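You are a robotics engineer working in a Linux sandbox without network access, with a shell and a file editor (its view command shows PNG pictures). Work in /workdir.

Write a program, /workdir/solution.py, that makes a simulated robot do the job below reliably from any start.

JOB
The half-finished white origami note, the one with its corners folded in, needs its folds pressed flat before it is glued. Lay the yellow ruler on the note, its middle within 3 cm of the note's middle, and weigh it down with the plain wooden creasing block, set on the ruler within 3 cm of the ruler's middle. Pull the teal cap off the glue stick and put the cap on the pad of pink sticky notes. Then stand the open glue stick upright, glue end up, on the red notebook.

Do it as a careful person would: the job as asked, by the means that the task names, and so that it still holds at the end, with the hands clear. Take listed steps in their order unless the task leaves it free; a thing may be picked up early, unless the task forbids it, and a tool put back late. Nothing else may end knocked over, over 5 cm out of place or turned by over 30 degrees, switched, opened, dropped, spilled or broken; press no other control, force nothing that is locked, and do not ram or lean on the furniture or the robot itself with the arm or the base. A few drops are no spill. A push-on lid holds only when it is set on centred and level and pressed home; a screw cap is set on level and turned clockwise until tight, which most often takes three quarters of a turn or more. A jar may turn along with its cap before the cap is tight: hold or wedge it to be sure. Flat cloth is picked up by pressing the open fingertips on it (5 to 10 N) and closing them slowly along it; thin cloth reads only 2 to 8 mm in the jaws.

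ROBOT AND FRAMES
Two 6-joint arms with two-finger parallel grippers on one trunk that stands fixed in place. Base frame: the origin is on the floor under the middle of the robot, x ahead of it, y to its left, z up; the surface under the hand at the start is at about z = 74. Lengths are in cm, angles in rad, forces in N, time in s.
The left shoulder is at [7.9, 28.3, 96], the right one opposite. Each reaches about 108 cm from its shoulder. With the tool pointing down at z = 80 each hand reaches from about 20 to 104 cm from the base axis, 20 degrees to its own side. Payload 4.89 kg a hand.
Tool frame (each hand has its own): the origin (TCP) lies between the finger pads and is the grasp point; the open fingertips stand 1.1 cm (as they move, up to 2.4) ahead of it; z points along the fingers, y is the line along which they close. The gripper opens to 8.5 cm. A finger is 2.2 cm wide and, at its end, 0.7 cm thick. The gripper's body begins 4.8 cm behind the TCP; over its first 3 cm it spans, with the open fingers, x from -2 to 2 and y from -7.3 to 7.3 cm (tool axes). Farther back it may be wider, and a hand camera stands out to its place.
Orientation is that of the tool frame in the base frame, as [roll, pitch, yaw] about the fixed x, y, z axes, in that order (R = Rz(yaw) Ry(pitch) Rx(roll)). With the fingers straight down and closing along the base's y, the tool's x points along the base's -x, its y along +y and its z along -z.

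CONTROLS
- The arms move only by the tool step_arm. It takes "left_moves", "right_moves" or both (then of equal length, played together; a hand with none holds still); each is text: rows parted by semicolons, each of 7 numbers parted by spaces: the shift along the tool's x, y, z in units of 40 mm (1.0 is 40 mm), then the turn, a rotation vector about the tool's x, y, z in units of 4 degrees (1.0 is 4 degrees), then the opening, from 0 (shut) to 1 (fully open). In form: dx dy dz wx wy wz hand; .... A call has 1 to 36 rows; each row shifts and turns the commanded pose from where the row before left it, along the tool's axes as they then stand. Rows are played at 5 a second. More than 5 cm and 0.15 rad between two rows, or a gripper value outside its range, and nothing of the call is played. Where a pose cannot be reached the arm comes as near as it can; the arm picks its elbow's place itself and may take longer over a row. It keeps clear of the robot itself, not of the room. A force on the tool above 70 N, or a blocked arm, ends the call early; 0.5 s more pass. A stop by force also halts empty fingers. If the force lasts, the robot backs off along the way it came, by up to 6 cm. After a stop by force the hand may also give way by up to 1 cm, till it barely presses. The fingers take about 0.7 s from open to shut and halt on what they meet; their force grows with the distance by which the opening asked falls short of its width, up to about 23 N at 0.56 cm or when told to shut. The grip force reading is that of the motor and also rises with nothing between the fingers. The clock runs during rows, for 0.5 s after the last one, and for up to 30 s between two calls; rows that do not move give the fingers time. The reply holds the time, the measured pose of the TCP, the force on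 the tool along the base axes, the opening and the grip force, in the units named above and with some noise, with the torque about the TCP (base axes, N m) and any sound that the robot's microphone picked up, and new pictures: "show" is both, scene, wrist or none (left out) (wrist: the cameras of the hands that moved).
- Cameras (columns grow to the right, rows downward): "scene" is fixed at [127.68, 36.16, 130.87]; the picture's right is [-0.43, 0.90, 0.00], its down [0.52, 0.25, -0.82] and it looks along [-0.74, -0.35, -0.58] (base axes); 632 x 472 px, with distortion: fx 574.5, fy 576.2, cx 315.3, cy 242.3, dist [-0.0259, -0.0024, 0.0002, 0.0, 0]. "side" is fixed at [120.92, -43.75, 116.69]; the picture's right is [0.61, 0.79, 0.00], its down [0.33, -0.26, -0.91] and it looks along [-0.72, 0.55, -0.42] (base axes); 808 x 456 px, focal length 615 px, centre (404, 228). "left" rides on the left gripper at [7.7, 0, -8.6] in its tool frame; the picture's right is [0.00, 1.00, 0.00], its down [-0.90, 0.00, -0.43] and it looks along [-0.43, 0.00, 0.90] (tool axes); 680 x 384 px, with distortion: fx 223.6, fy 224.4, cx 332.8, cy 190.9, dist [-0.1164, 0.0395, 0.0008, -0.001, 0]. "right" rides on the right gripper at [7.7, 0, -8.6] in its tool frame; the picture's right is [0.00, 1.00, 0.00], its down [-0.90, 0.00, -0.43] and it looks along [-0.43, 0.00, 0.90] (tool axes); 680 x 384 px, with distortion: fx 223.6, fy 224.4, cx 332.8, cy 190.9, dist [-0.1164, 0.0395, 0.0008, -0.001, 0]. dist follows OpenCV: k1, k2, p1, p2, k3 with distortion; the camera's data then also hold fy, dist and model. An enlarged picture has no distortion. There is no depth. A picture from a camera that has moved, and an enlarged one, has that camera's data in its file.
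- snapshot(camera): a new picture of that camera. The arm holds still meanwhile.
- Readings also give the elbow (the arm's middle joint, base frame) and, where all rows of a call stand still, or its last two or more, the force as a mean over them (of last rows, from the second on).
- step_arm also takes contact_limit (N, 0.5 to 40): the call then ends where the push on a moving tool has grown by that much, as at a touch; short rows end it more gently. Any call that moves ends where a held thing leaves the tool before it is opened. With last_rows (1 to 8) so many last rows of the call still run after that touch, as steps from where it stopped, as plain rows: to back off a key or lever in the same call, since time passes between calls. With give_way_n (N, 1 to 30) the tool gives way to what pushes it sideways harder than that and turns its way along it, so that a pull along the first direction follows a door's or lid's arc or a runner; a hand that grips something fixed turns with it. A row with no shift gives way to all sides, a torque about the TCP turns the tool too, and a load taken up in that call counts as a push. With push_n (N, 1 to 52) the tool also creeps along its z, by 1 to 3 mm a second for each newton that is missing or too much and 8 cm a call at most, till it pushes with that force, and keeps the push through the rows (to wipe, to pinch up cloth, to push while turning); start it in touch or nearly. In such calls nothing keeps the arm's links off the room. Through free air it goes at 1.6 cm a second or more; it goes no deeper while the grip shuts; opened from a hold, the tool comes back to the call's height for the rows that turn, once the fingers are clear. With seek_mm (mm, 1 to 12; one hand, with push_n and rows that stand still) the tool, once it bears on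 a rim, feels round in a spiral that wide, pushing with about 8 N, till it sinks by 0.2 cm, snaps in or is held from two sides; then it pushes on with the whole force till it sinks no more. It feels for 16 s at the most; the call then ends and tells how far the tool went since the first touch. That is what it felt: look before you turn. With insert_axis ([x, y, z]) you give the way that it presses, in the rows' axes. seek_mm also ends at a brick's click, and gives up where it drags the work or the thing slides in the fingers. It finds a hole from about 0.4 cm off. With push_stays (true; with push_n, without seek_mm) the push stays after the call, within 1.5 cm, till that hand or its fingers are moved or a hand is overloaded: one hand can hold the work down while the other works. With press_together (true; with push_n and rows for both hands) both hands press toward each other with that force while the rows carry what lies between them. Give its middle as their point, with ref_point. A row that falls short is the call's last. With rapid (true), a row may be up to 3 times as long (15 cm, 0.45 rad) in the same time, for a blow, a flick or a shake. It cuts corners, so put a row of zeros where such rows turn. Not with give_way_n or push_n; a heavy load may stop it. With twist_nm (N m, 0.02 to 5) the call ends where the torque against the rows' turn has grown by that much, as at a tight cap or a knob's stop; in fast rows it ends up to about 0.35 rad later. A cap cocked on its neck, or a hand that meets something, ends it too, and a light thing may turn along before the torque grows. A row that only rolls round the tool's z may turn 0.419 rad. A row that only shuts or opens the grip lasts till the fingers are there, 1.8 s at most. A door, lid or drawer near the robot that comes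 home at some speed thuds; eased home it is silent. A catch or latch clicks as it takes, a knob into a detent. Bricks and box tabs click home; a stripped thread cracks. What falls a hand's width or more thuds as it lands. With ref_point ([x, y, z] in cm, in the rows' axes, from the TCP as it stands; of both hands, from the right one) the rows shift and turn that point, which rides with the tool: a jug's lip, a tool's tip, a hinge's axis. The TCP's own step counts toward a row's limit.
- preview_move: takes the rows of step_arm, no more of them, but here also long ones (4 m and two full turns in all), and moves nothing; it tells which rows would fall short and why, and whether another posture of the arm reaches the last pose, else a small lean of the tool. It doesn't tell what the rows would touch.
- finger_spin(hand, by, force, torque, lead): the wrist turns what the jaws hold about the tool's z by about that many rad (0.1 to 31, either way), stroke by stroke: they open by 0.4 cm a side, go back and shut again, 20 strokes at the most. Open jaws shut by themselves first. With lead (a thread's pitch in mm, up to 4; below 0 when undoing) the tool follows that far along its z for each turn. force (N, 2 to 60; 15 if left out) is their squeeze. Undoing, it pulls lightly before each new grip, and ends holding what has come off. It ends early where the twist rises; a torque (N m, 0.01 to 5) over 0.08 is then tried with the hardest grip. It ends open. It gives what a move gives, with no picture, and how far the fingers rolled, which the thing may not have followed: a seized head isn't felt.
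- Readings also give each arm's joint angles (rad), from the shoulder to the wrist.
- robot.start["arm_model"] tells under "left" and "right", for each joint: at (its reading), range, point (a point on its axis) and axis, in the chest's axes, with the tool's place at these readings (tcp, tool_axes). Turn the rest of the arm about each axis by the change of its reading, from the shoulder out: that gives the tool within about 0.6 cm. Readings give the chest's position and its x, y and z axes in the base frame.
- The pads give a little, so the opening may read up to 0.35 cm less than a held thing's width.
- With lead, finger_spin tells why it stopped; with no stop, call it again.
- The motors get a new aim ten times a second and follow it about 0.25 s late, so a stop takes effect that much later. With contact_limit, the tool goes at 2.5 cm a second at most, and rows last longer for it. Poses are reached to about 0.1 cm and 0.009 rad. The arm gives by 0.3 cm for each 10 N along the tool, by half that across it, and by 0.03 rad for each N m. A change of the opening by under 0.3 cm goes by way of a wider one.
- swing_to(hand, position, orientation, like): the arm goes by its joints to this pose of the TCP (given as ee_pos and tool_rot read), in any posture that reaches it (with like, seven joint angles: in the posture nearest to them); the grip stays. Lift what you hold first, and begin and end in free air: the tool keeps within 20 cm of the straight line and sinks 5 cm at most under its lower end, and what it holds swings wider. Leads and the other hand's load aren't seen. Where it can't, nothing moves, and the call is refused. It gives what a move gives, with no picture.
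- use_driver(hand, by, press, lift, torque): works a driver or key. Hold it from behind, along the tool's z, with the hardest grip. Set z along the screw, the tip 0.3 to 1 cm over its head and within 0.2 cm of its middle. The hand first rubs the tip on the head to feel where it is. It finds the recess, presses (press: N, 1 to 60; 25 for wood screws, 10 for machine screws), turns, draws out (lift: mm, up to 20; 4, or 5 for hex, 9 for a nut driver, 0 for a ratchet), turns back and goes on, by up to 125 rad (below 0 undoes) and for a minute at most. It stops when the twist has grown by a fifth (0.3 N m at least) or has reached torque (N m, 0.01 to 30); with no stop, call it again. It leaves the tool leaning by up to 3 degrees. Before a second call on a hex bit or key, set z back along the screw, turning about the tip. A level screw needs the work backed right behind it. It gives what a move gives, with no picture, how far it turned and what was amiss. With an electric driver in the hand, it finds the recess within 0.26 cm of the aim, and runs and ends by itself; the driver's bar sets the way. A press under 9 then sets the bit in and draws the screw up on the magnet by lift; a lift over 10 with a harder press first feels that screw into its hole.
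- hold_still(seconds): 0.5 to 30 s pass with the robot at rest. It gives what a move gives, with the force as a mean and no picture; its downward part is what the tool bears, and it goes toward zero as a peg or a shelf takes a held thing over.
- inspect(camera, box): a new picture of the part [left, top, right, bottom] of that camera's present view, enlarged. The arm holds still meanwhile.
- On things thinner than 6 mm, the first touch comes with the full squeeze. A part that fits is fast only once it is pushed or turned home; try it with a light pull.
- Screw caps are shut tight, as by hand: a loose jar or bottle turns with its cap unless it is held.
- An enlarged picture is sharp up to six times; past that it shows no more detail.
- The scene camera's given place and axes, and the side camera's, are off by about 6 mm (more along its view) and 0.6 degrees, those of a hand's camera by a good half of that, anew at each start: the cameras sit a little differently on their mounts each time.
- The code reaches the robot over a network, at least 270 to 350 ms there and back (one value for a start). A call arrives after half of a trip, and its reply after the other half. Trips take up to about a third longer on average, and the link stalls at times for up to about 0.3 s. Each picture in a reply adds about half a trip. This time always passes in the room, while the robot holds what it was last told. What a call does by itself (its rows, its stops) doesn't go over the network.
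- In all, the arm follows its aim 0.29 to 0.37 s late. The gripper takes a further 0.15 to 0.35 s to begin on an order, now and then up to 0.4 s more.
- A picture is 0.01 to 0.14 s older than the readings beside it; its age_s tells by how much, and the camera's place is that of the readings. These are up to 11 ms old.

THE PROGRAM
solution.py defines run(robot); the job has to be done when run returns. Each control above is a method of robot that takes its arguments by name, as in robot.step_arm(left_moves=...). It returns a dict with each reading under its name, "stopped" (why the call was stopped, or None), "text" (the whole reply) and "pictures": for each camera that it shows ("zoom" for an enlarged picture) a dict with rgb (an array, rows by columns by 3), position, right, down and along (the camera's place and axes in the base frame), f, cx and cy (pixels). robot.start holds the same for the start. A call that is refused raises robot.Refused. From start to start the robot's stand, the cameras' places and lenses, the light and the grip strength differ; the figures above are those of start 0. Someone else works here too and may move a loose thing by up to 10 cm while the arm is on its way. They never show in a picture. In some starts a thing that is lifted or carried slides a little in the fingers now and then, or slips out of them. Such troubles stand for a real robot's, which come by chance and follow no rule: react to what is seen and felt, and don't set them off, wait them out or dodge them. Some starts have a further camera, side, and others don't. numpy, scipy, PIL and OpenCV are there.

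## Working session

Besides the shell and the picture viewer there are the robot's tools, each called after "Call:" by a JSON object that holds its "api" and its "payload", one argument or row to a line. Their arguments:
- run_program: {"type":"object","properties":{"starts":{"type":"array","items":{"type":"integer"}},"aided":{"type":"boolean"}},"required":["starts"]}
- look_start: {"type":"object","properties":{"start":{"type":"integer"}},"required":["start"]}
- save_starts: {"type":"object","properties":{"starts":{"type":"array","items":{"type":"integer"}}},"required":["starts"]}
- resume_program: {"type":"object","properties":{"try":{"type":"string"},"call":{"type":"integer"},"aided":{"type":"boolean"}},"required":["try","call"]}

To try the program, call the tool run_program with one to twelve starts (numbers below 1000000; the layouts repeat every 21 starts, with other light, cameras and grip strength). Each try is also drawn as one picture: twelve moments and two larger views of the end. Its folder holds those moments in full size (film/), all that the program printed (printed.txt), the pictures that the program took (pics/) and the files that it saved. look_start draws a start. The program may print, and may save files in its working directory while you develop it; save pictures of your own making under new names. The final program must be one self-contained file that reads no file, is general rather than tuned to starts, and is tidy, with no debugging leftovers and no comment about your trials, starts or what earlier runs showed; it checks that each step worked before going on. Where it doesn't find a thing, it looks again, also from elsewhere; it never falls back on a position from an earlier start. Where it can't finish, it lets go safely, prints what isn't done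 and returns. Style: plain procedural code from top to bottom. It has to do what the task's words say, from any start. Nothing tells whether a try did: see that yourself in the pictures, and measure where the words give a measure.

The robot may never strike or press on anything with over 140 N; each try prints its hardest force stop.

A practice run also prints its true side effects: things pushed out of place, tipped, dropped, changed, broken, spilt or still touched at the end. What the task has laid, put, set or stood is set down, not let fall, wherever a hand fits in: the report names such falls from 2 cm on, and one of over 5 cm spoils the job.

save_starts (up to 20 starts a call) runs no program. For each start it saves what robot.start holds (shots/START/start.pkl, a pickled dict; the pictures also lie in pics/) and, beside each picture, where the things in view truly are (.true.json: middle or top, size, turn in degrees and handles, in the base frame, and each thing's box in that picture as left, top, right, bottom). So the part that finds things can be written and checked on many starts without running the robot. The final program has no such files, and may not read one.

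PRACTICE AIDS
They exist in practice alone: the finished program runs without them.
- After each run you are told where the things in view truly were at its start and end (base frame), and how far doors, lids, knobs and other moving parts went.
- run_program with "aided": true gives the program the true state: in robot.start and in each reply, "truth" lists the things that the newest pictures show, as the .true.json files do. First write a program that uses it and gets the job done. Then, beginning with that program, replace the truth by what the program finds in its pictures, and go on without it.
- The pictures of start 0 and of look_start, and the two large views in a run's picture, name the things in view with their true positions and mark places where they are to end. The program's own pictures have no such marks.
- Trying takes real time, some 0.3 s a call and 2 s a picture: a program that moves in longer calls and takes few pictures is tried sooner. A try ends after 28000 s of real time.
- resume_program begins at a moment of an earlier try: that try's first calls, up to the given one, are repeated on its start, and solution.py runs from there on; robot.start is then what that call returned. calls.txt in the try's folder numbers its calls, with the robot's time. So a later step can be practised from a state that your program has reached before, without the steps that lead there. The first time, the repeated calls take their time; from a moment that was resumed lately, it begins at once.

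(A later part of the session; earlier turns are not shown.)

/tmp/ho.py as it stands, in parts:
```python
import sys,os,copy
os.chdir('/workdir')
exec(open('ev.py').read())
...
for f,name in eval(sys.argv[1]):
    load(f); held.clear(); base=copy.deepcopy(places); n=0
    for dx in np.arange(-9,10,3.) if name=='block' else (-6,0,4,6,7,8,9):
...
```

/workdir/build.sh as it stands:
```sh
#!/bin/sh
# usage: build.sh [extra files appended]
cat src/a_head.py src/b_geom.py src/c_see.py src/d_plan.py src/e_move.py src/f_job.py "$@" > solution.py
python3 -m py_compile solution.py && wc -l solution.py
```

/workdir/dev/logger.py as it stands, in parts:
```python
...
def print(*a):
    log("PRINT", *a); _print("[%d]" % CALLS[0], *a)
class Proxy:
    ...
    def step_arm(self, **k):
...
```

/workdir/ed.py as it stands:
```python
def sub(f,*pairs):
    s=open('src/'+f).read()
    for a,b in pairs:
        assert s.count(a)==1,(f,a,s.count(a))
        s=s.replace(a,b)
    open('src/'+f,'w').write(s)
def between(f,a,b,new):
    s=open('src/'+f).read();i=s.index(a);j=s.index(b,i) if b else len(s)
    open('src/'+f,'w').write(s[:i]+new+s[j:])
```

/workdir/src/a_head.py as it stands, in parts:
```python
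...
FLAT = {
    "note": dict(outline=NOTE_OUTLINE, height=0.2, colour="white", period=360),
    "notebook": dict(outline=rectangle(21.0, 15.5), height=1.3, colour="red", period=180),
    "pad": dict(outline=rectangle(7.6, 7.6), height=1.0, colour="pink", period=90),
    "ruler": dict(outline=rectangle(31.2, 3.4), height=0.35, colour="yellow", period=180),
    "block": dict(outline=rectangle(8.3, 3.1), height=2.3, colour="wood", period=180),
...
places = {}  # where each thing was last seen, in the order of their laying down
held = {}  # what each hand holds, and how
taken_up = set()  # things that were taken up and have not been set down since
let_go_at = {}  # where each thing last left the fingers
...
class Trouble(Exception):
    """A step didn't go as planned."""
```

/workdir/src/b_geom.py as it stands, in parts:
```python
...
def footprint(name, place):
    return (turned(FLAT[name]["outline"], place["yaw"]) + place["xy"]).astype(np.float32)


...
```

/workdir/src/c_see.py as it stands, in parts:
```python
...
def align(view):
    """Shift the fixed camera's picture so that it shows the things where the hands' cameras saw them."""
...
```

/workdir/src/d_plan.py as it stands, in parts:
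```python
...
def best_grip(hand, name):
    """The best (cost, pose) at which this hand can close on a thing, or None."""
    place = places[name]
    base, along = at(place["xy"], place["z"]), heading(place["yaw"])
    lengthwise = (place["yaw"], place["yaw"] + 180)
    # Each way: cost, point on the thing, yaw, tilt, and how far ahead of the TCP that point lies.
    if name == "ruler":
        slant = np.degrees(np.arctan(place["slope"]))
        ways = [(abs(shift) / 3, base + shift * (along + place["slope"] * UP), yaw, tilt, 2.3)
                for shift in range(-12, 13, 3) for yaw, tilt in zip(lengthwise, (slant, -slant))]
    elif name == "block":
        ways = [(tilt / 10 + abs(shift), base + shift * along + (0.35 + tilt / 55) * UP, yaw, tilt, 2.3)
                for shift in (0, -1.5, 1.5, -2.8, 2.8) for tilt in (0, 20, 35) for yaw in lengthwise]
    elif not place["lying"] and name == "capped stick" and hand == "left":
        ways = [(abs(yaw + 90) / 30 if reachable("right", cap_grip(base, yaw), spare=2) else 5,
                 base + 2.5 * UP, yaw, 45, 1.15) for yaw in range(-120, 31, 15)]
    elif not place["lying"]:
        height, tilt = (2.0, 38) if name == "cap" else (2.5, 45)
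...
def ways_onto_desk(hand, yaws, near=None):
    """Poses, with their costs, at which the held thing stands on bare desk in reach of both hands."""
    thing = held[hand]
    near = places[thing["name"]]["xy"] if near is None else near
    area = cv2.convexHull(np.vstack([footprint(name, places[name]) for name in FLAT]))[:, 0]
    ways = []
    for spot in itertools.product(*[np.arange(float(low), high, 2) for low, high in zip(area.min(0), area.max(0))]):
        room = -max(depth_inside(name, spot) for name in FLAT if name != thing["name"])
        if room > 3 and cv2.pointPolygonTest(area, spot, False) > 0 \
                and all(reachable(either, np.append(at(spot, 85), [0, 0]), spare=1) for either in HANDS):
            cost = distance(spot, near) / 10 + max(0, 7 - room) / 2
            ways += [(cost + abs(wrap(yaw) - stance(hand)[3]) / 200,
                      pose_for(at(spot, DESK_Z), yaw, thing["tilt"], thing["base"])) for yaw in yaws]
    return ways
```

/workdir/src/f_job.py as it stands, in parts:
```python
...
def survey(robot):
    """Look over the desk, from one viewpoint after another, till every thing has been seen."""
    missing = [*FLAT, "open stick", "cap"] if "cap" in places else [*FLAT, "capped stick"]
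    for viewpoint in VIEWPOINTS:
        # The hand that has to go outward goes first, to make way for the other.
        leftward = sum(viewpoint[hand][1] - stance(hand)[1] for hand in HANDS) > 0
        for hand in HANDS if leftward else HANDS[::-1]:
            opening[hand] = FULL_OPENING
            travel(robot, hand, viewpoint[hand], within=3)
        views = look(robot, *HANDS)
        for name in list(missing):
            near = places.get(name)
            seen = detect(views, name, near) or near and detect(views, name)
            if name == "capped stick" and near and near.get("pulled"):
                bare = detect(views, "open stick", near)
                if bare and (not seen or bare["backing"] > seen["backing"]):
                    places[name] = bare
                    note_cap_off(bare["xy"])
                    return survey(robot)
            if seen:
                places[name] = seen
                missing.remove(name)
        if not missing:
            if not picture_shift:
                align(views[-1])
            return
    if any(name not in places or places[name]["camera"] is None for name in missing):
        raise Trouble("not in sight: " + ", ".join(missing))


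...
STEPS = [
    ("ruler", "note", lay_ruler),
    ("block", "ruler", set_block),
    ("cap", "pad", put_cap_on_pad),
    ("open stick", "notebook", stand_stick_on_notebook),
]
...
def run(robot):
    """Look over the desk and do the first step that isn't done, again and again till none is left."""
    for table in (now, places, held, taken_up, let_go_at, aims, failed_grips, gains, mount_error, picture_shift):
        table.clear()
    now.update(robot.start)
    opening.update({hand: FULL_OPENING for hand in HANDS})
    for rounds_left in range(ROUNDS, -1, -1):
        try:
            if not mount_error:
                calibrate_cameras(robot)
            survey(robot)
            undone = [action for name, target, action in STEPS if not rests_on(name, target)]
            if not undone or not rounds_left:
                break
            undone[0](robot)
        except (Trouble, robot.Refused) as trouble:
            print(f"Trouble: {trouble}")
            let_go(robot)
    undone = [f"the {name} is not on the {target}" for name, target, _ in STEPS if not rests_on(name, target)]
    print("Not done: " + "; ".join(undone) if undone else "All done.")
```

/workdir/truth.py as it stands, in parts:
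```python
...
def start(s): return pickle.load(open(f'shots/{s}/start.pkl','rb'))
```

```bash
cd /workdir && cat > /tmp/e.py <<'EOF'
import sys; sys.path.insert(0,'/workdir')
from ed import *
sub('a_head.py',
('''held = {}  # what each hand holds, and how
''','''desk_marks = []  # points known to be on the desk: the corners of the flat things as they were first seen
held = {}  # what each hand holds, and how
'''))
sub('d_plan.py',
('''    area = cv2.convexHull(np.vstack([footprint(name, places[name]) for name in FLAT]))[:, 0]
''','''    area = cv2.convexHull(np.vstack(desk_marks))[:, 0]
'''),
('''for shift in range(-12, 13, 3) for yaw, tilt''','''for shift in np.linspace(-12, 12, 17) for yaw, tilt'''))
sub('f_job.py',
('''            if not picture_shift:
                align(views[-1])
''','''            if not desk_marks:
                desk_marks.extend(footprint(name, places[name]) for name in FLAT)
                align(views[-1])
'''),
('''    for table in (now, places, held, taken_up, let_go_at, aims, failed_grips, gains, mount_error, picture_shift):
''','''    for table in (now, places, desk_marks, held, taken_up, let_go_at, aims, failed_grips, gains, mount_error,
                  picture_shift):
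'''))
EOF
python3 /tmp/e.py; sed -n '/^def survey/,/^def rests_on/p' src/f_job.py
sed -i 's/base=copy.deepcopy(places); n=0/base=copy.deepcopy(places); n=0; desk_marks[:]=[footprint(k,places[k]) for k in FLAT]/' /tmp/ho.py
(timeout 570 python3 /tmp/ho.py "[('runs/019_start48/look009.pkl','ruler'),('runs/019_start47/look009.pkl','ruler')]" > /tmp/h0.txt 2>&1 & timeout 570 python3 /tmp/ho.py "[('runs/014_start22/look009.pkl','ruler')]" > /tmp/h1.txt 2>&1; wait); cat /tmp/h0.txt /tmp/h1.txt
```

```text
def survey(robot):
    """Look over the desk, from one viewpoint after another, till every thing has been seen."""
    missing = [*FLAT, "open stick", "cap"] if "cap" in places else [*FLAT, "capped stick"]
    for viewpoint in VIEWPOINTS:
        # The hand that has to go outward goes first, to make way for the other.
        leftward = sum(viewpoint[hand][1] - stance(hand)[1] for hand in HANDS) > 0
        for hand in HANDS if leftward else HANDS[::-1]:
            opening[hand] = FULL_OPENING
            travel(robot, hand, viewpoint[hand], within=3)
        views = look(robot, *HANDS)
        for name in list(missing):
            near = places.get(name)
            seen = detect(views, name, near) or near and detect(views, name)
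            if name == "capped stick" and near and near.get("pulled"):
                bare = detect(views, "open stick", near)
                if bare and (not seen or bare["backing"] > seen["backing"]):
                    places[name] = bare
                    note_cap_off(bare["xy"])
                    return survey(robot)
            if seen:
                places[name] = seen
                missing.remove(name)
        if not missing:
            if not desk_marks:
                desk_marks.extend(footprint(name, places[name]) for name in FLAT)
                align(views[-1])
            return
    if any(name not in places or places[name]["camera"] is None for name in missing):
        raise Trouble("not in sight: " + ", ".join(missing))


def rests_on(name, target):
019_start48 ruler [67.6 21.9] R 7.9
019_start48 ruler [67.6 24.9] L1.6 -> [66.8  4.2] yaw 90 clear 1.5 R 0.7
019_start48 ruler [68.6 21.9] L2.6 -> [64.8  4.2] yaw 90 clear 2.5 R 0.7
019_start48 ruler [68.6 24.9] L1.6 -> [66.8  4.2] yaw 90 clear 1.5 R 0.7
019_start48 ruler [69.6 21.9] L2.6 -> [64.8  4.2] yaw 90 clear 2.5 R 0.7
019_start48 ruler [69.6 24.9] L1.6 -> [66.8  4.2] yaw 90 clear 1.5 R 0.7
runs/019_start48/look009.pkl ruler 43 places
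019_start47 ruler [72.3 26.5] L2.6 -> [69.6  7. ] yaw 90 clear 2.5 R 0.7
019_start47 ruler [72.3 29.5] L1.6 -> [69.6  9. ] yaw 90 clear 2.5 R 0.7
019_start47 ruler [73.3 26.5] L2.6 -> [69.6  7. ] yaw 90 clear 2.5 R 0.7
019_start47 ruler [73.3 29.5] L1.6 -> [69.6  9. ] yaw 90 clear 2.5 R 0.7
019_start47 ruler [74.3 26.5] L2.6 -> [69.6  7. ] yaw 90 clear 2.5 R 0.7
019_start47 ruler [74.3 29.5] L1.6 -> [69.6  9. ] yaw 90 clear 2.5 R 0.7
runs/019_start47/look009.pkl ruler 43 places
014_start22 ruler [72.3 21.9] R 8.2
014_start22 ruler [72.3 24.9] L1.5 -> [69.6  6.4] yaw 90 clear 2.5 R 0.7
014_start22 ruler [73.3 21.9] L2.5 -> [69.6  4.4] yaw 90 clear 2.5 R 0.7
014_start22 ruler [73.3 24.9] L1.5 -> [71.6  4.4] yaw 90 clear 0.9 R 0.7
014_start22 ruler [74.3 12.9] R 8.3
014_start22 ruler [74.3 15.9] R 8.7
014_start22 ruler [74.3 18.9] R 8.7
014_start22 ruler [74.3 21.9] L2.5 -> [69.6  4.4] yaw 90 clear 2.5 R 0.7
014_start22 ruler [74.3 24.9] L1.5 -> [71.6  4.4] yaw 90 clear 0.9 R 0.7
runs/014_start22/look009.pkl ruler 43 places
```

```bash
cd /workdir && cat > /tmp/e.py <<'EOF'
import sys; sys.path.insert(0,'/workdir')
from ed import *
sub('f_job.py',
('''        if not missing:
            if not desk_marks:
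                desk_marks.extend(footprint(name, places[name]) for name in FLAT)
                align(views[-1])
            return
''','''        if not missing:
            break
'''),
('''        raise Trouble("not in sight: " + ", ".join(missing))
''','''        raise Trouble("not in sight: " + ", ".join(missing))
    if not desk_marks:
        desk_marks.extend(footprint(name, places[name]) for name in FLAT)
        align(views[-1])
'''))
EOF
python3 /tmp/e.py; sed -n 36,50p runs/018_start48/calls.txt | tr '\n' ';'
cat > dev/resume.py <<'EOF'


# ---- development: give a resumed start fresh pictures, and the desk area of the real start
_run2, _survey2 = run, survey
def survey(robot):
    first = not desk_marks
    _survey2(robot)
    if first:
        desk_marks.append(footprint("ruler", dict(xy=np.array([60.5, 18.9]), yaw=90)))
def run(robot):
    robot.start.update(robot.step_arm(left_moves="0 0 0 0 0 0 1; 0 0 0 0 0 0 1; 0 0 0 0 0 0 1", right_moves="0 0 0 0 0 0 1; 0 0 0 0 0 0 1; 0 0 0 0 0 0 1", show="both"))
    del STEPS[1:]
    _run2(robot)
EOF
./build.sh dev/logger.py dev/resume.py
```

```text
36 129.8 s step_arm;37 131.0 s step_arm;38 136.4 s step_arm;39 138.0 s step_arm;40 141.9 s step_arm;41 145.4 s step_arm;42 147.4 s step_arm;43 165.3 s step_arm;44 167.0 s step_arm;45 171.3 s step_arm;46 172.4 s step_arm;47 173.6 s step_arm;48 177.4 s step_arm;49 178.6 s step_arm;50 182.8 s step_arm;1205 solution.py
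```

Call:
{"api": "resume_program", "payload": {
  "try": "018_start48",
  "call": 45,
  "aided": true
}}

```text
start 48: the program ran to its end; ended at 365 s after 49 calls; force stops 0; side effects: none; picture: runs/020_start48/film.png
truly, at the start (base frame, cm): ruler middle [60.5, 18.9, 74.1], turned -90.0 degrees; folded note middle [77.1, -22.0, 74.4]; creasing block middle [75.0, 2.0, 75.2], turned -90.0 degrees; glue stick middle [88.0, 0.0, 78.5], turned -90.0 degrees; notebook middle [82.0, 18.0, 74.6], turned -90.0 degrees; glue stick cap middle [88.0, 0.0, 82.2], turned -90.0 degrees; sticky notes middle [95.0, -13.0, 74.5], turned -90.0 degrees; pencil middle [102.9, -36.1, 82.7], turned -89.0 degrees; colored pencil middle [102.9, -36.9, 82.6], turned -90.0 degrees; colored pencil middle [102.9, -37.7, 82.7], turned -91.0 degrees
truly, at the end (base frame, cm): ruler middle [76.7, -22.2, 74.2], turned -59.0 degrees; folded note middle [77.1, -22.0, 74.1]; creasing block middle [75.0, 2.0, 75.2], turned -90.0 degrees; glue stick middle [88.0, 0.0, 78.5], turned -90.0 degrees; notebook middle [82.0, 18.0, 74.6], turned -90.0 degrees; glue stick cap middle [88.0, 0.0, 82.2], turned -90.0 degrees; sticky notes middle [95.0, -13.0, 74.5], turned -90.0 degrees; hole punch lever middle [104.8, 30.0, 79.5], turned to -0.0 degrees (shut 0.0, open 27.0); pencil middle [102.9, -36.1, 82.7], turned -89.0 degrees; colored pencil middle [102.9, -36.9, 82.6], turned -90.0 degrees; colored pencil middle [102.9, -37.7, 82.7], turned -91.0 degrees; pencil pot middle [101.0, -36.9, 78.8], turned -90.0 degrees; hole punch middle [103.7, 29.9, 76.2], turned -84.0 degrees; embosser lever middle [104.4, 44.4, 78.8], turned to -0.0 degrees (shut 0.0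, open 18.0); origami square middle [65.5, 57.0, 74.0]; origami square middle [83.0, 58.5, 74.0]
truly, parts that move: hole punch lever turns from 0 (shut) to 27 (open) degrees: -0 at the start, -0 to -0 on the way, -0 at the end; embosser lever turns from 0 (shut) to 18 (open) degrees: -0 at the start, -0 to -0 on the way, -0 at the end; pencil sharpener crank turns from 0 (shut) to 360 (open) degrees: 0 at the start, 0 to 0 on the way, 0 at the end
[18] Trouble: the ruler slipped from the fingers
[48] All done.
```

```bash
cd /workdir && grep -E "DET [0-9]+ ruler|PRINT|CALL (take|carry|lower|rel)" runs/020_start48/log.txt | cut -c1-150; grep -E "^  (1[3-9]|20) t" runs/020_start48/log.txt | cut -c1-160
```

```text
DET 4 ruler glob [68.3  24.14] z74.0 yaw 90  left s0.85 b1.84 TRUE [68.2 24.3 74.1] yaw -90.0 tilt 0 err 0.19 9.3s
DET 4 ruler near [69.06 24.32] z74.0 yaw 90  scene s0.85 b0.52 TRUE [68.2 24.3 74.1] yaw -90.0 tilt 0 err 0.86 1.3s
CALL take left ruler
DET 9 ruler near [68.13 24.41] z74.0 yaw 89  left s0.88 b1.20 TRUE [68.2 24.3 74.1] yaw -90.0 tilt 0 err 0.13 2.0s
DET 11 ruler near [68.16 24.48] z74.0 yaw 89  left s0.90 b1.22 TRUE [68.2 24.3 74.1] yaw -90.0 tilt 0 err 0.18 2.6s
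CALL carry left (np.float64(0.9345378751467619), array([ 64.84,  10.68,  76.32, -90.5 ,   0.  ]))
PRINT Trouble: the ruler slipped from the fingers
CALL release left
CALL release right
DET 24 ruler near [66.74 16.32] z74.0 yaw 89  left s0.85 b1.79 TRUE [66.7 16.5 74.1] yaw -91.0 tilt 0 err 0.19 2.1s
CALL take right ruler
DET 29 ruler near [66.72 16.63] z74.0 yaw 89  right s0.88 b1.19 TRUE [66.7 16.5 74.1] yaw -91.0 tilt 0 err 0.13 1.6s
DET 31 ruler near [66.71 16.51] z74.0 yaw 89  right s0.90 b1.23 TRUE [66.7 16.5 74.1] yaw -91.0 tilt 0 err 0.01 2.2s
CALL carry right (np.float64(1.7977754675366981), array([ 76.6 , -22.2 ,  76.53, 120.5 ,   0.  ]))
CALL lower right
CALL release right
DET 48 ruler near [ 76.6  -22.22] z74.2 yaw 120  right s0.81 b1.87 TRUE [ 76.7 -22.2  74.2] yaw -59.0 tilt 0 err 0.10 2.2s
PRINT All done.
  13 t241.1 L14 [ 68.35  28.95  75.97 -90.5   -0.  ] w5.64 F[0.3, -0.4, 1.7]  3 stopped in row 10 (left hand): the force on the tool changed by as muc
  14 t242.2 L1 [ 68.34  28.96  76.28 -90.5    0.  ] w5.64 F[-0.1, 0.5, -0.4]   
  15 t243.4 L1 [ 68.34  28.96  76.27 -90.5    0.  ] w5.64 F[-0.7, 0.3, -0.2] both  
  16 t248.1 L6 [ 68.33  28.96  76.32 -90.5   -0.  ] w3.39 F[0.3, 0.2, -0.7]   
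  17 t264.9 L4 [ 68.35  28.93  78.81 -90.5   -0.  ] w3.39 F[-0.4, 0.3, -0.1]   
  18 t268.1 L13 [ 65.51  14.89  78.72 -90.62  -0.11] w0.02 F[-0.9, 0.6, 0.1]   stopped in row 12 (left hand): the held thing left the tool; the comma
  19 t269.6 L3 [ 65.55  14.97  78.73 -90.5   -0.11] w0.02 F[-0.2, -0.4, -0.3]   
  20 t272.2 L8 [ 65.45  14.97  87.65 -90.5   -0.11] w0.02 F[-0.4, -0.6, 0.7]   
```

```bash
cd /workdir && ./build.sh && awk 'length>120' solution.py && grep -c -E "truth|pickle|open\(" solution.py; cp solution.py dev/final_v2.py
```

```text
1135 solution.py
0
```

Call:
{"api": "run_program", "payload": {
  "starts": [52,53,54,55,56,57,58,59,60,61,62,63]
}}

```text
start 52: the program ran to its end; ended at 513 s after 138 calls; force stops 0; side effects: none; picture: runs/021_start52/film.png
truly, at the start (base frame, cm): ruler middle [65.5, 18.9, 74.1], turned -90.0 degrees; folded note middle [82.1, -22.0, 74.4]; creasing block middle [80.0, 2.0, 75.2], turned -90.0 degrees; glue stick middle [93.0, 0.0, 78.5], turned -90.0 degrees; notebook middle [87.0, 18.0, 74.6], turned -90.0 degrees; origami square middle [70.5, 57.0, 74.0]
truly, at the end (base frame, cm): ruler middle [81.4, -22.1, 74.2], turned -60.0 degrees; folded note middle [82.1, -22.0, 74.1]; creasing block middle [81.1, -22.6, 75.6], turned -61.0 degrees; glue stick middle [86.9, 17.6, 79.8], turned -120.0 degrees; notebook middle [87.0, 18.0, 74.6], turned -90.0 degrees; glue stick cap middle [99.9, -13.7, 76.5], turned 167.0 degrees; sticky notes middle [100.0, -13.0, 74.5], turned -90.0 degrees; pencil middle [107.9, -36.1, 82.7], turned -89.0 degrees; origami square middle [70.5, 57.0, 74.0]; colored pencil middle [107.9, -36.9, 82.6], turned -90.0 degrees; hole punch lever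 middle [109.8, 30.0, 79.5], turned to -0.0 degrees (shut 0.0, open 27.0); colored pencil middle [107.9, -37.7, 82.7], turned -91.0 degrees; pencil pot middle [106.0, -36.9, 78.8], turned -90.0 degrees; hole punch middle [108.7, 29.9, 76.2], turned -84.0 degrees
truly, parts that move: hole punch lever turns from 0 (shut) to 27 (open) degrees: -0 at the start, -0 to -0 on the way, -0 at the end; crayon case lid turns from 0 (shut) to 115 (open) degrees: -0 at the start, -0 to -0 on the way, -0 at the end; embosser lever turns from 0 (shut) to 18 (open) degrees: -0 at the start, -0 to -0 on the way, -0 at the end; pencil sharpener crank turns from 0 (shut) to 360 (open) degrees: 0 at the start, 0 to 0 on the way, 0 at the end
Trouble: the block slipped from the fingers
All done.

start 53: the program ran to its end; ended at 529 s after 141 calls; force stops 0; side effects: none; picture: runs/021_start53/film.png
truly, at the start (base frame, cm): ruler middle [65.5, 23.9, 74.1], turned -90.0 degrees; folded note middle [82.1, -17.0, 74.4]; creasing block middle [80.0, 7.0, 75.2], turned -90.0 degrees; glue stick middle [93.0, 5.0, 78.5], turned -90.0 degrees; notebook middle [87.0, 23.0, 74.6], turned -90.0 degrees; glue stick cap middle [93.0, 5.0, 82.2], turned -90.0 degrees; origami square middle [70.5, 62.0, 74.0]
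truly, at the end (base frame, cm): ruler middle [81.2, -17.2, 74.2], turned -59.0 degrees; folded note middle [82.1, -17.0, 74.2]; creasing block middle [80.9, -17.6, 75.6], turned -60.0 degrees; glue stick middle [87.1, 22.1, 79.8], turned -140.0 degrees; notebook middle [87.0, 23.0, 74.6], turned -90.0 degrees; glue stick cap middle [100.3, -8.2, 76.5], turned 157.0 degrees; sticky notes middle [100.0, -8.0, 74.5], turned -90.0 degrees; pencil middle [107.9, -31.1, 82.7], turned -89.0 degrees; colored pencil middle [107.9, -31.9, 82.6], turned -90.0 degrees; colored pencil middle [107.9, -32.7, 82.7], turned -91.0 degrees; pencil pot middle [106.0, -31.9, 78.8], turned -90.0 degrees; hole punch lever middle [109.8, 35.0, 79.5], turned to -0.0 degrees (shut 0.0, open 27.0)
truly, parts that move: hole punch lever turns from 0 (shut) to 27 (open) degrees: -0 at the start, -0 to -0 on the way, -0 at the end; crayon case lid turns from 0 (shut) to 115 (open) degrees: -0 at the start, -0 to -0 on the way, -0 at the end; embosser lever turns from 0 (shut) to 18 (open) degrees: -0 at the start, -0 to -0 on the way, -0 at the end; pencil sharpener crank turns from 0 (shut) to 360 (open) degrees: 0 at the start, 0 to 0 on the way, 0 at the end
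Trouble: the fingers missed the block
All done.

start 54: the program ran to its end; ended at 488 s after 135 calls; force stops 0; side effects: none; picture: runs/021_start54/film.png
truly, at the start (base frame, cm): ruler middle [60.5, 18.9, 74.1], turned -90.0 degrees; folded note middle [77.1, -22.0, 74.4]; creasing block middle [75.0, 2.0, 75.2], turned -90.0 degrees; glue stick middle [88.0, 0.0, 78.5], turned -90.0 degrees; notebook middle [82.0, 18.0, 74.6], turned -90.0 degrees; glue stick cap middle [88.0, 0.0, 82.2], turned -90.0 degrees; hole punch lever middle [104.8, 30.0, 79.5], turned to -0.0 degrees (shut 0.0, open 27.0); sticky notes middle [95.0, -13.0, 74.5], turned -90.0 degrees; origami square middle [65.5, 57.0, 74.0]; hole punch middle [103.7, 29.9, 76.2], turned -84.0 degrees; origami square middle [83.0, 58.5, 74.0]; embosser lever middle [104.4, 44.4, 78.8], turned to -0.0 degrees (shut 0.0, open 18.0); pencil middle [102.9, -36.1, 82.7], turned -89.0 degrees; colored pencil middle [102.9, -36.9, 82.6], turned -90.0 degrees; colored pencil middle [102.9, -37.7, 82.7], turned -91.0 degrees; pencil pot middle [101.0, -36.9, 78.8], turned -90.0 degrees
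truly, at the end (base frame, cm): ruler middle [76.7, -21.8, 74.2], turned -59.0 degrees; folded note middle [77.1, -22.1, 74.1]; creasing block middle [76.5, -22.0, 75.6], turned -60.0 degrees; glue stick middle [81.9, 17.7, 79.8], turned -89.0 degrees; notebook middle [82.0, 18.0, 74.6], turned -90.0 degrees; glue stick cap middle [94.5, -13.2, 76.5], turned -160.0 degrees; sticky notes middle [95.0, -13.0, 74.5], turned -90.0 degrees; hole punch lever middle [104.8, 30.0, 79.5], turned to -0.0 degrees (shut 0.0, open 27.0); pencil middle [102.9, -36.1, 82.7], turned -89.0 degrees; colored pencil middle [102.9, -37.7, 82.7], turned -91.0 degrees; pencil pot middle [101.0, -36.9, 78.8], turned -90.0 degrees; hole punch middle [103.7, 29.9, 76.2], turned -84.0 degrees; embosser lever middle [104.4, 44.4, 78.8], turned to -0.0 degrees (shut 0.0, open 18.0); origami square middle [65.5, 57.0, 74.0]; origami square middle [83.0, 58.5, 74.0]; star embosser middle [104.0, 44.5, 75.7], turned -98.0 degrees
truly, parts that move: hole punch lever turns from 0 (shut) to 27 (open) degrees: -0 at the start, -0 to -0 on the way, -0 at the end; embosser lever turns from 0 (shut) to 18 (open) degrees: -0 at the start, -0 to -0 on the way, -0 at the end; crayon case lid turns from 0 (shut) to 115 (open) degrees: -0 at the start, -0 to -0 on the way, -0 at the end; pencil sharpener crank turns from 0 (shut) to 360 (open) degrees: 0 at the start, 0 to 0 on the way, 0 at the end
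Trouble: the ruler slipped from the fingers
Trouble: the fingers missed the block
All done.

start 55: the program ran to its end; ended at 513 s after 143 calls; force stops 0; side effects: note was pushed out of place; picture: runs/021_start55/film.png
truly, at the start (base frame, cm): ruler middle [65.5, 18.9, 74.1], turned -90.0 degrees; folded note middle [82.1, -22.0, 74.4]; creasing block middle [80.0, 2.0, 75.2], turned -90.0 degrees; glue stick middle [93.0, 0.0, 78.5], turned -90.0 degrees; notebook middle [87.0, 18.0, 74.6], turned -90.0 degrees; origami square middle [70.5, 57.0, 74.0]; origami square middle [88.0, 58.5, 74.0]; glue stick cap middle [93.0, 0.0, 82.2], turned -90.0 degrees
truly, at the end (base frame, cm): ruler middle [83.5, -29.2, 74.2], turned -46.0 degrees; folded note middle [84.2, -28.8, 74.1]; creasing block middle [83.0, -29.2, 75.6], turned -46.0 degrees; glue stick middle [86.6, 17.8, 79.8], turned -112.0 degrees; notebook middle [87.0, 18.0, 74.6], turned -90.0 degrees; glue stick cap middle [99.9, -13.4, 76.5], turned 169.0 degrees; sticky notes middle [100.0, -13.0, 74.5], turned -90.0 degrees; pencil middle [107.9, -36.1, 82.7], turned -89.0 degrees; origami square middle [70.5, 57.0, 74.0]; hole punch lever middle [109.8, 30.0, 79.5], turned to -0.0 degrees (shut 0.0, open 27.0); colored pencil middle [107.9, -37.7, 82.7], turned -91.0 degrees; pencil pot middle [106.0, -36.9, 78.8], turned -90.0 degrees; hole punch middle [108.7, 29.9, 76.2], turned -84.0 degrees
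truly, parts that move: hole punch lever turns from 0 (shut) to 27 (open) degrees: -0 at the start, -0 to -0 on the way, -0 at the end; embosser lever turns from 0 (shut) to 18 (open) degrees: -0 at the start, -0 to -0 on the way, -0 at the end; crayon case lid turns from 0 (shut) to 115 (open) degrees: -0 at the start, -0 to -0 on the way, -0 at the end; pencil sharpener crank turns from 0 (shut) to 360 (open) degrees: 0 at the start, 0 to 0 on the way, 0 at the end
Trouble: the block slipped from the fingers
All done.

start 56: the program ran to its end; ended at 455 s after 122 calls; force stops 0; side effects: none; picture: runs/021_start56/film.png
truly, at the start (base frame, cm): ruler middle [65.5, 23.9, 74.1], turned -90.0 degrees; folded note middle [82.1, -17.0, 74.4]; creasing block middle [80.0, 7.0, 75.2], turned -90.0 degrees; glue stick middle [93.0, 5.0, 78.5], turned -90.0 degrees; notebook middle [87.0, 23.0, 74.6], turned -90.0 degrees; glue stick cap middle [93.0, 5.0, 82.2], turned -90.0 degrees; sticky notes middle [100.0, -8.0, 74.5], turned -90.0 degrees; pencil middle [107.9, -31.1, 82.7], turned -89.0 degrees; colored pencil middle [107.9, -31.9, 82.6], turned -90.0 degrees; colored pencil middle [107.9, -32.7, 82.7], turned -91.0 degrees; pencil pot middle [106.0, -31.9, 78.8], turned -90.0 degrees
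truly, at the end (base frame, cm): ruler middle [81.5, -16.7, 74.2], turned -60.0 degrees; folded note middle [82.0, -17.0, 74.1]; creasing block middle [81.1, -16.3, 75.6], turned -59.0 degrees; glue stick middle [86.8, 22.4, 79.8], turned -118.0 degrees; notebook middle [87.0, 23.0, 74.6], turned -90.0 degrees; glue stick cap middle [99.8, -7.9, 76.5], turned 172.0 degrees; sticky notes middle [100.0, -8.0, 74.5], turned -90.0 degrees; pencil middle [107.9, -31.1, 82.7], turned -89.0 degrees; colored pencil middle [107.9, -31.9, 82.6], turned -90.0 degrees; colored pencil middle [107.9, -32.7, 82.7], turned -91.0 degrees; pencil pot middle [106.0, -31.9, 78.8], turned -90.0 degrees; hole punch lever middle [109.8, 35.0, 79.5], turned to -0.0 degrees (shut 0.0, open 27.0)
truly, parts that move: hole punch lever turns from 0 (shut) to 27 (open) degrees: -0 at the start, -0 to -0 on the way, -0 at the end; crayon case lid turns from 0 (shut) to 115 (open) degrees: -0 at the start, -0 to -0 on the way, -0 at the end; embosser lever turns from 0 (shut) to 18 (open) degrees: -0 at the start, -0 to -0 on the way, -0 at the end; pencil sharpener crank turns from 0 (shut) to 360 (open) degrees: 0 at the start, 0 to 0 on the way, 0 at the end
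All done.

start 57: the program ran to its end; ended at 461 s after 120 calls; force stops 0; side effects: none; picture: runs/021_start57/film.png
truly, at the start (base frame, cm): ruler middle [65.5, 18.9, 74.1], turned -90.0 degrees; folded note middle [82.1, -22.0, 74.4]; creasing block middle [80.0, 2.0, 75.2], turned -90.0 degrees; glue stick middle [93.0, 0.0, 78.5], turned -90.0 degrees; notebook middle [87.0, 18.0, 74.6], turned -90.0 degrees; origami square middle [70.5, 57.0, 74.0]; origami square middle [88.0, 58.5, 74.0]; glue stick cap middle [93.0, 0.0, 82.2], turned -90.0 degrees; hole punch lever middle [109.8, 30.0, 79.5], turned to -0.0 degrees (shut 0.0, open 27.0)
truly, at the end (base frame, cm): ruler middle [81.2, -21.9, 74.2], turned -59.0 degrees; folded note middle [82.1, -22.0, 74.1]; creasing block middle [80.6, -21.9, 75.6], turned -59.0 degrees; glue stick middle [86.8, 16.9, 79.8], turned -121.0 degrees; notebook middle [87.0, 18.0, 74.6], turned -90.0 degrees; glue stick cap middle [100.0, -13.3, 76.5], turned 169.0 degrees; sticky notes middle [100.0, -13.0, 74.5], turned -90.0 degrees; pencil middle [107.9, -36.1, 82.7], turned -89.0 degrees; origami square middle [70.5, 57.0, 74.0]; hole punch lever middle [109.8, 30.0, 79.5], turned to -0.0 degrees (shut 0.0, open 27.0); colored pencil middle [107.9, -37.7, 82.7], turned -91.0 degrees; pencil pot middle [106.0, -36.9, 78.8], turned -90.0 degrees; hole punch middle [108.7, 29.9, 76.2], turned -84.0 degrees
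truly, parts that move: hole punch lever turns from 0 (shut) to 27 (open) degrees: -0 at the start, -0 to -0 on the way, -0 at the end; crayon case lid turns from 0 (shut) to 115 (open) degrees: -0 at the start, -0 to -0 on the way, -0 at the end; embosser lever turns from 0 (shut) to 18 (open) degrees: -0 at the start, -0 to -0 on the way, -0 at the end; pencil sharpener crank turns from 0 (shut) to 360 (open) degrees: 0 at the start, 0 to 0 on the way, 0 at the end
All done.

start 58: the program ran to its end; ended at 480 s after 123 calls; force stops 0; side effects: none; picture: runs/021_start58/film.png
truly, at the start (base frame, cm): ruler middle [65.5, 23.9, 74.1], turned -90.0 degrees; folded note middle [82.1, -17.0, 74.4]; creasing block middle [80.0, 7.0, 75.2], turned -90.0 degrees; glue stick middle [93.0, 5.0, 78.5], turned -90.0 degrees; notebook middle [87.0, 23.0, 74.6], turned -90.0 degrees; origami square middle [70.5, 62.0, 74.0]
truly, at the end (base frame, cm): ruler middle [81.1, -17.1, 74.2], turned -59.0 degrees; folded note middle [82.1, -17.0, 74.1]; creasing block middle [80.7, -17.2, 75.6], turned -59.0 degrees; glue stick middle [86.7, 22.2, 79.8], turned -118.0 degrees; notebook middle [87.0, 23.0, 74.6], turned -90.0 degrees; glue stick cap middle [99.4, -8.3, 76.5], turned 170.0 degrees; sticky notes middle [100.0, -8.0, 74.5], turned -90.0 degrees; pencil middle [107.9, -31.1, 82.7], turned -89.0 degrees; colored pencil middle [107.9, -31.9, 82.6], turned -90.0 degrees; colored pencil middle [107.9, -32.7, 82.7], turned -91.0 degrees; pencil pot middle [106.0, -31.9, 78.8], turned -90.0 degrees; hole punch lever middle [109.8, 35.0, 79.5], turned to -0.0 degrees (shut 0.0, open 27.0)
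truly, parts that move: hole punch lever turns from 0 (shut) to 27 (open) degrees: -0 at the start, -0 to -0 on the way, -0 at the end; crayon case lid turns from 0 (shut) to 115 (open) degrees: -0 at the start, -0 to -0 on the way, -0 at the end; embosser lever turns from 0 (shut) to 18 (open) degrees: -0 at the start, -0 to -0 on the way, -0 at the end; pencil sharpener crank turns from 0 (shut) to 360 (open) degrees: 0 at the start, 0 to 0 on the way, 0 at the end
All done.

start 59: the program ran to its end; ended at 517 s after 145 calls; force stops 0; side effects: none; picture: runs/021_start59/film.png
truly, at the start (base frame, cm): ruler middle [65.5, 18.9, 74.1], turned -90.0 degrees; folded note middle [82.1, -22.0, 74.4]; creasing block middle [80.0, 2.0, 75.2], turned -90.0 degrees; glue stick middle [93.0, 0.0, 78.5], turned -90.0 degrees; notebook middle [87.0, 18.0, 74.6], turned -90.0 degrees; glue stick cap middle [93.0, 0.0, 82.2], turned -90.0 degrees; sticky notes middle [100.0, -13.0, 74.5], turned -90.0 degrees
truly, at the end (base frame, cm): ruler middle [81.6, -21.8, 74.2], turned -59.0 degrees; folded note middle [82.1, -22.0, 74.1]; creasing block middle [81.3, -21.6, 75.6], turned -59.0 degrees; glue stick middle [87.1, 18.1, 79.8], turned -121.0 degrees; notebook middle [87.0, 18.0, 74.6], turned -90.0 degrees; glue stick cap middle [100.1, -12.9, 76.5], turned 168.0 degrees; sticky notes middle [100.0, -13.0, 74.5], turned -90.0 degrees; pencil middle [107.9, -36.1, 82.7], turned -89.0 degrees; origami square middle [70.5, 57.0, 74.0]; colored pencil middle [107.9, -37.7, 82.7], turned -91.0 degrees; hole punch lever middle [109.8, 30.0, 79.5], turned to -0.0 degrees (shut 0.0, open 27.0); pencil pot middle [106.0, -36.9, 78.8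], turned -90.0 degrees
truly, parts that move: hole punch lever turns from 0 (shut) to 27 (open) degrees: -0 at the start, -0 to -0 on the way, -0 at the end; embosser lever turns from 0 (shut) to 18 (open) degrees: -0 at the start, -0 to -0 on the way, -0 at the end; crayon case lid turns from 0 (shut) to 115 (open) degrees: -0 at the start, -0 to -0 on the way, -0 at the end; pencil sharpener crank turns from 0 (shut) to 360 (open) degrees: 0 at the start, 0 to 0 on the way, 0 at the end
Trouble: the block slipped from the fingers
All done.

start 60: the program ran to its end; ended at 522 s after 142 calls; force stops 0; side effects: none; picture: runs/021_start60/film.png
truly, at the start (base frame, cm): ruler middle [65.5, 23.9, 74.1], turned -90.0 degrees; folded note middle [82.1, -17.0, 74.4]; creasing block middle [80.0, 7.0, 75.2], turned -90.0 degrees; glue stick middle [93.0, 5.0, 78.5], turned -90.0 degrees; notebook middle [87.0, 23.0, 74.6], turned -90.0 degrees; origami square middle [70.5, 62.0, 74.0]; glue stick cap middle [93.0, 5.0, 82.2], turned -90.0 degrees
truly, at the end (base frame, cm): ruler middle [81.4, -16.8, 74.2], turned -59.0 degrees; folded note middle [82.0, -17.0, 74.1]; creasing block middle [81.2, -17.0, 75.6], turned -59.0 degrees; glue stick middle [87.2, 22.2, 79.8], turned -136.0 degrees; notebook middle [87.0, 23.0, 74.6], turned -90.0 degrees; glue stick cap middle [99.6, -8.3, 76.5], turned 156.0 degrees; sticky notes middle [100.0, -8.0, 74.5], turned -90.0 degrees; pencil middle [107.9, -31.1, 82.7], turned -89.0 degrees; colored pencil middle [107.9, -31.9, 82.6], turned -90.0 degrees; colored pencil middle [107.9, -32.7, 82.7], turned -91.0 degrees; pencil pot middle [106.0, -31.9, 78.8], turned -90.0 degrees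; hole punch lever middle [109.8, 35.0, 79.5], turned to -0.0 degrees (shut 0.0, open 27.0)
truly, parts that move: hole punch lever turns from 0 (shut) to 27 (open) degrees: -0 at the start, -0 to -0 on the way, -0 at the end; crayon case lid turns from 0 (shut) to 115 (open) degrees: -0 at the start, -0 to -0 on the way, -0 at the end; embosser lever turns from 0 (shut) to 18 (open) degrees: -0 at the start, -0 to -0 on the way, -0 at the end; pencil sharpener crank turns from 0 (shut) to 360 (open) degrees: 0 at the start, 0 to 0 on the way, 0 at the end
Trouble: the ruler has been moved
All done.

start 61: the program ran to its end; ended at 530 s after 148 calls; force stops 0; side effects: none; picture: runs/021_start61/film.png
truly, at the start (base frame, cm): ruler middle [65.5, 23.9, 74.1], turned -90.0 degrees; folded note middle [82.1, -17.0, 74.4]; creasing block middle [80.0, 7.0, 75.2], turned -90.0 degrees; glue stick middle [93.0, 5.0, 78.5], turned -90.0 degrees; notebook middle [87.0, 23.0, 74.6], turned -90.0 degrees; glue stick cap middle [93.0, 5.0, 82.2], turned -90.0 degrees; origami square middle [70.5, 62.0, 74.0]
truly, at the end (base frame, cm): ruler middle [81.9, -17.5, 74.2], turned -60.0 degrees; folded note middle [82.1, -17.0, 74.1]; creasing block middle [81.7, -17.6, 75.6], turned -60.0 degrees; glue stick middle [86.8, 22.2, 79.8], turned -120.0 degrees; notebook middle [87.0, 23.0, 74.6], turned -90.0 degrees; glue stick cap middle [100.6, -7.7, 76.5], turned 170.0 degrees; sticky notes middle [100.0, -8.0, 74.5], turned -90.0 degrees; pencil middle [107.9, -31.1, 82.7], turned -89.0 degrees; colored pencil middle [107.9, -31.9, 82.6], turned -90.0 degrees; colored pencil middle [107.9, -32.7, 82.7], turned -91.0 degrees; pencil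 pot middle [106.0, -31.9, 78.8], turned -90.0 degrees; hole punch lever middle [109.8, 35.0, 79.5], turned to -0.0 degrees (shut 0.0, open 27.0)
truly, parts that move: hole punch lever turns from 0 (shut) to 27 (open) degrees: -0 at the start, -0 to -0 on the way, -0 at the end; crayon case lid turns from 0 (shut) to 115 (open) degrees: -0 at the start, -0 to -0 on the way, -0 at the end; embosser lever turns from 0 (shut) to 18 (open) degrees: -0 at the start, -0 to -0 on the way, -0 at the end; pencil sharpener crank turns from 0 (shut) to 360 (open) degrees: 0 at the start, 0 to 0 on the way, 0 at the end
Trouble: the ruler has been moved
All done.

start 62: the program ran to its end; ended at 532 s after 140 calls; force stops 0; side effects: none; picture: runs/021_start62/film.png
truly, at the start (base frame, cm): ruler middle [65.5, 23.9, 74.1], turned -90.0 degrees; folded note middle [82.1, -17.0, 74.4]; creasing block middle [80.0, 7.0, 75.2], turned -90.0 degrees; glue stick middle [93.0, 5.0, 78.5], turned -90.0 degrees; notebook middle [87.0, 23.0, 74.6], turned -90.0 degrees; origami square middle [70.5, 62.0, 74.0]; origami square middle [88.0, 63.5, 74.0]
truly, at the end (base frame, cm): ruler middle [81.6, -16.8, 74.2], turned -58.0 degrees; folded note middle [82.1, -17.0, 74.1]; creasing block middle [81.4, -17.0, 75.6], turned -59.0 degrees; glue stick middle [86.8, 22.3, 79.8], turned -120.0 degrees; notebook middle [87.0, 23.0, 74.6], turned -90.0 degrees; glue stick cap middle [100.0, -8.2, 76.5], turned 166.0 degrees; sticky notes middle [100.0, -8.0, 74.5], turned -90.0 degrees; pencil middle [107.9, -31.1, 82.7], turned -89.0 degrees; colored pencil middle [107.9, -32.7, 82.7], turned -91.0 degrees; pencil pot middle [106.0, -31.9, 78.8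], turned -90.0 degrees; hole punch lever middle [109.8, 35.0, 79.5], turned to -0.0 degrees (shut 0.0, open 27.0)
truly, parts that move: hole punch lever turns from 0 (shut) to 27 (open) degrees: -0 at the start, -0 to -0 on the way, -0 at the end; crayon case lid turns from 0 (shut) to 115 (open) degrees: -0 at the start, -0 to -0 on the way, -0 at the end; embosser lever turns from 0 (shut) to 18 (open) degrees: -0 at the start, -0 to -0 on the way, -0 at the end; pencil sharpener crank turns from 0 (shut) to 360 (open) degrees: 0 at the start, 0 to 0 on the way, 0 at the end
Trouble: the ruler slipped from the fingers
All done.

start 63: the program ran to its end; ended at 420 s after 114 calls; force stops 0; side effects: none; picture: runs/021_start63/film.png
truly, at the start (base frame, cm): ruler middle [60.5, 18.9, 74.1], turned -90.0 degrees; folded note middle [77.1, -22.0, 74.4]; creasing block middle [75.0, 2.0, 75.2], turned -90.0 degrees; glue stick middle [88.0, 0.0, 78.5], turned -90.0 degrees; notebook middle [82.0, 18.0, 74.6], turned -90.0 degrees; origami square middle [65.5, 57.0, 74.0]; glue stick cap middle [88.0, 0.0, 82.2], turned -90.0 degrees
truly, at the end (base frame, cm): ruler middle [76.5, -21.8, 74.2], turned -58.0 degrees; folded note middle [77.0, -22.0, 74.1]; creasing block middle [76.2, -22.2, 75.6], turned -59.0 degrees; glue stick middle [82.2, 17.7, 79.8], turned -82.0 degrees; notebook middle [82.0, 18.0, 74.6], turned -90.0 degrees; glue stick cap middle [95.0, -13.2, 76.5], turned -160.0 degrees; sticky notes middle [95.0, -13.0, 74.5], turned -90.0 degrees; hole punch lever middle [104.8, 30.0, 79.5], turned to -0.0 degrees (shut 0.0, open 27.0); pencil middle [102.9, -36.1, 82.7], turned -89.0 degrees; colored pencil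 middle [102.9, -36.9, 82.6], turned -90.0 degrees; colored pencil middle [102.9, -37.7, 82.7], turned -91.0 degrees; pencil pot middle [101.0, -36.9, 78.8], turned -90.0 degrees; hole punch middle [103.7, 29.9, 76.2], turned -84.0 degrees; embosser lever middle [104.4, 44.4, 78.8], turned to -0.0 degrees (shut 0.0, open 18.0); origami square middle [65.5, 57.0, 74.0]; origami square middle [83.0, 58.5, 74.0]
truly, parts that move: hole punch lever turns from 0 (shut) to 27 (open) degrees: -0 at the start, -0 to -0 on the way, -0 at the end; embosser lever turns from 0 (shut) to 18 (open) degrees: -0 at the start, -0 to -0 on the way, -0 at the end; crayon case lid turns from 0 (shut) to 115 (open) degrees: -0 at the start, -0 to -0 on the way, -0 at the end; pencil sharpener crank turns from 0 (shut) to 360 (open) degrees: 0 at the start, 0 to 0 on the way, 0 at the end
Trouble: the ruler has been moved
All done.
```

```bash
cd /workdir; python3 - <<'EOF'
import cv2,numpy as np,glob
fs=sorted(glob.glob('/workdir/runs/021_start55/pics/*_scene.png'))[2:18]
ims=[]
for f in fs:
    im=cv2.resize(cv2.imread(f)[110:350,20:420],(336,202),interpolation=cv2.INTER_AREA)
    cv2.putText(im,f.split('/')[-1][:3],(3,14),0,.5,(0,255,255),1); ims.append(im)
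cv2.imwrite('/tmp/o.png',np.vstack([np.hstack(ims[i:i+4]) for i in range(0,16,4)]))
EOF
head -50 runs/021_start55/calls.txt | cut -d' ' -f1,2 | tr '\n' ';'
```

```text
1 2.0;2 4.3;3 5.4;4 7.9;5 40.9;6 42.6;7 46.5;8 47.6;9 48.7;10 53.6;11 54.7;12 59.1;13 63.2;14 65.9;15 67.0;16 68.1;17 69.2;18 70.3;19 75.3;20 77.7;21 84.6;22 85.7;23 94.8;24 96.5;25 99.0;26 101.1;27 106.2;28 109.6;29 111.5;30 133.6;31 135.2;32 139.4;33 140.5;34 141.6;35 144.2;36 145.3;37 151.4;38 152.5;39 156.2;40 157.9;41 162.2;42 163.7;43 165.0;44 167.3;45 168.6;46 173.7;47 177.1;48 179.1;49 199.2;50 201.0;
```

View /tmp/o.png

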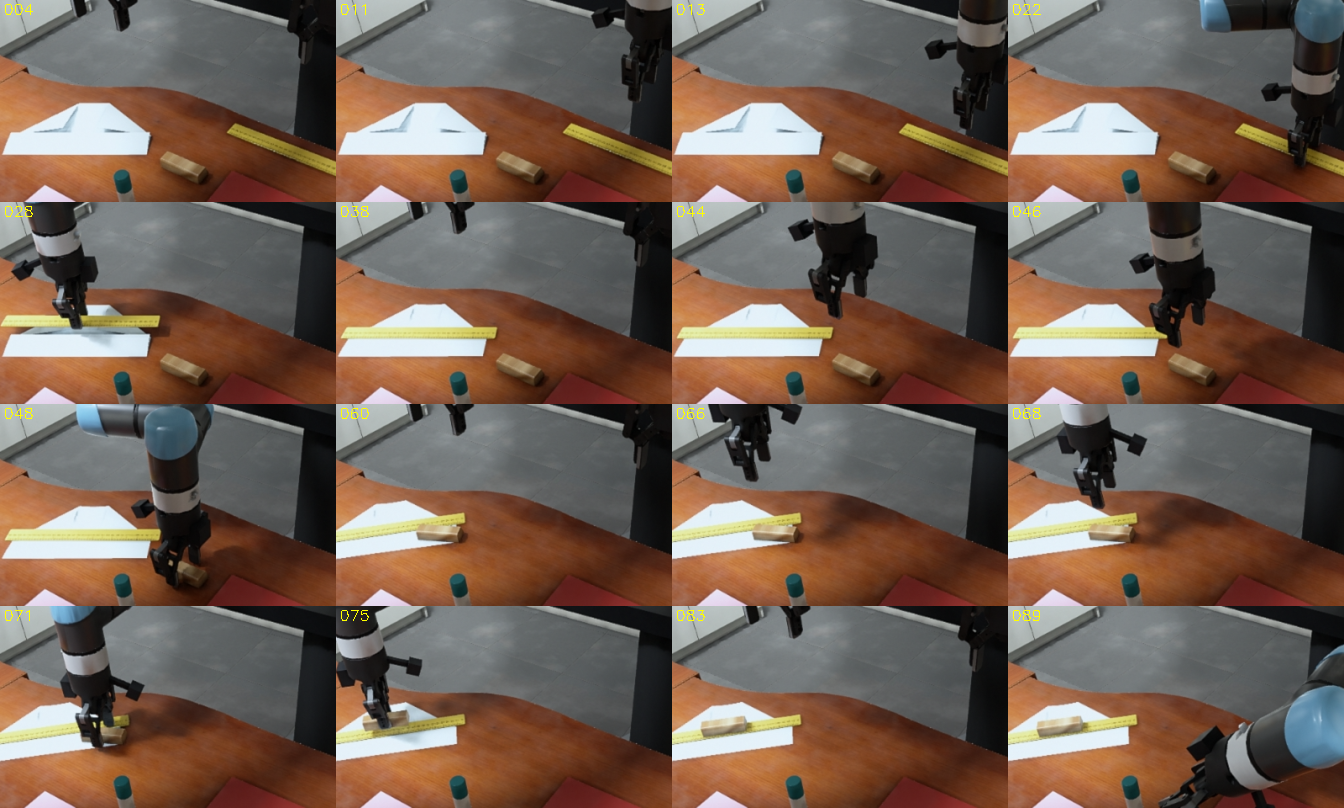

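```bash
cd /workdir && cat > solution.py <<'EOF'
def run(robot):
    s = robot.start
    print({k: s[k] for k in ("time", "stopped", "right_ee_pos", "right_tool_rot", "right_grip_width", "right_force", "right_grasp_force")})
    r = robot.step_arm(right_moves="0 0 0 0 0 0 0", show="both")
    print([(t["name"], t["centre"], t.get("tilt"), t.get("yaw")) for t in r["truth"] if t["name"] in ("ruler", "creasing block", "folded note")])
    robot.inspect(camera="scene", box=[60, 170, 260, 320])
EOF
```

```text
(no output)
```

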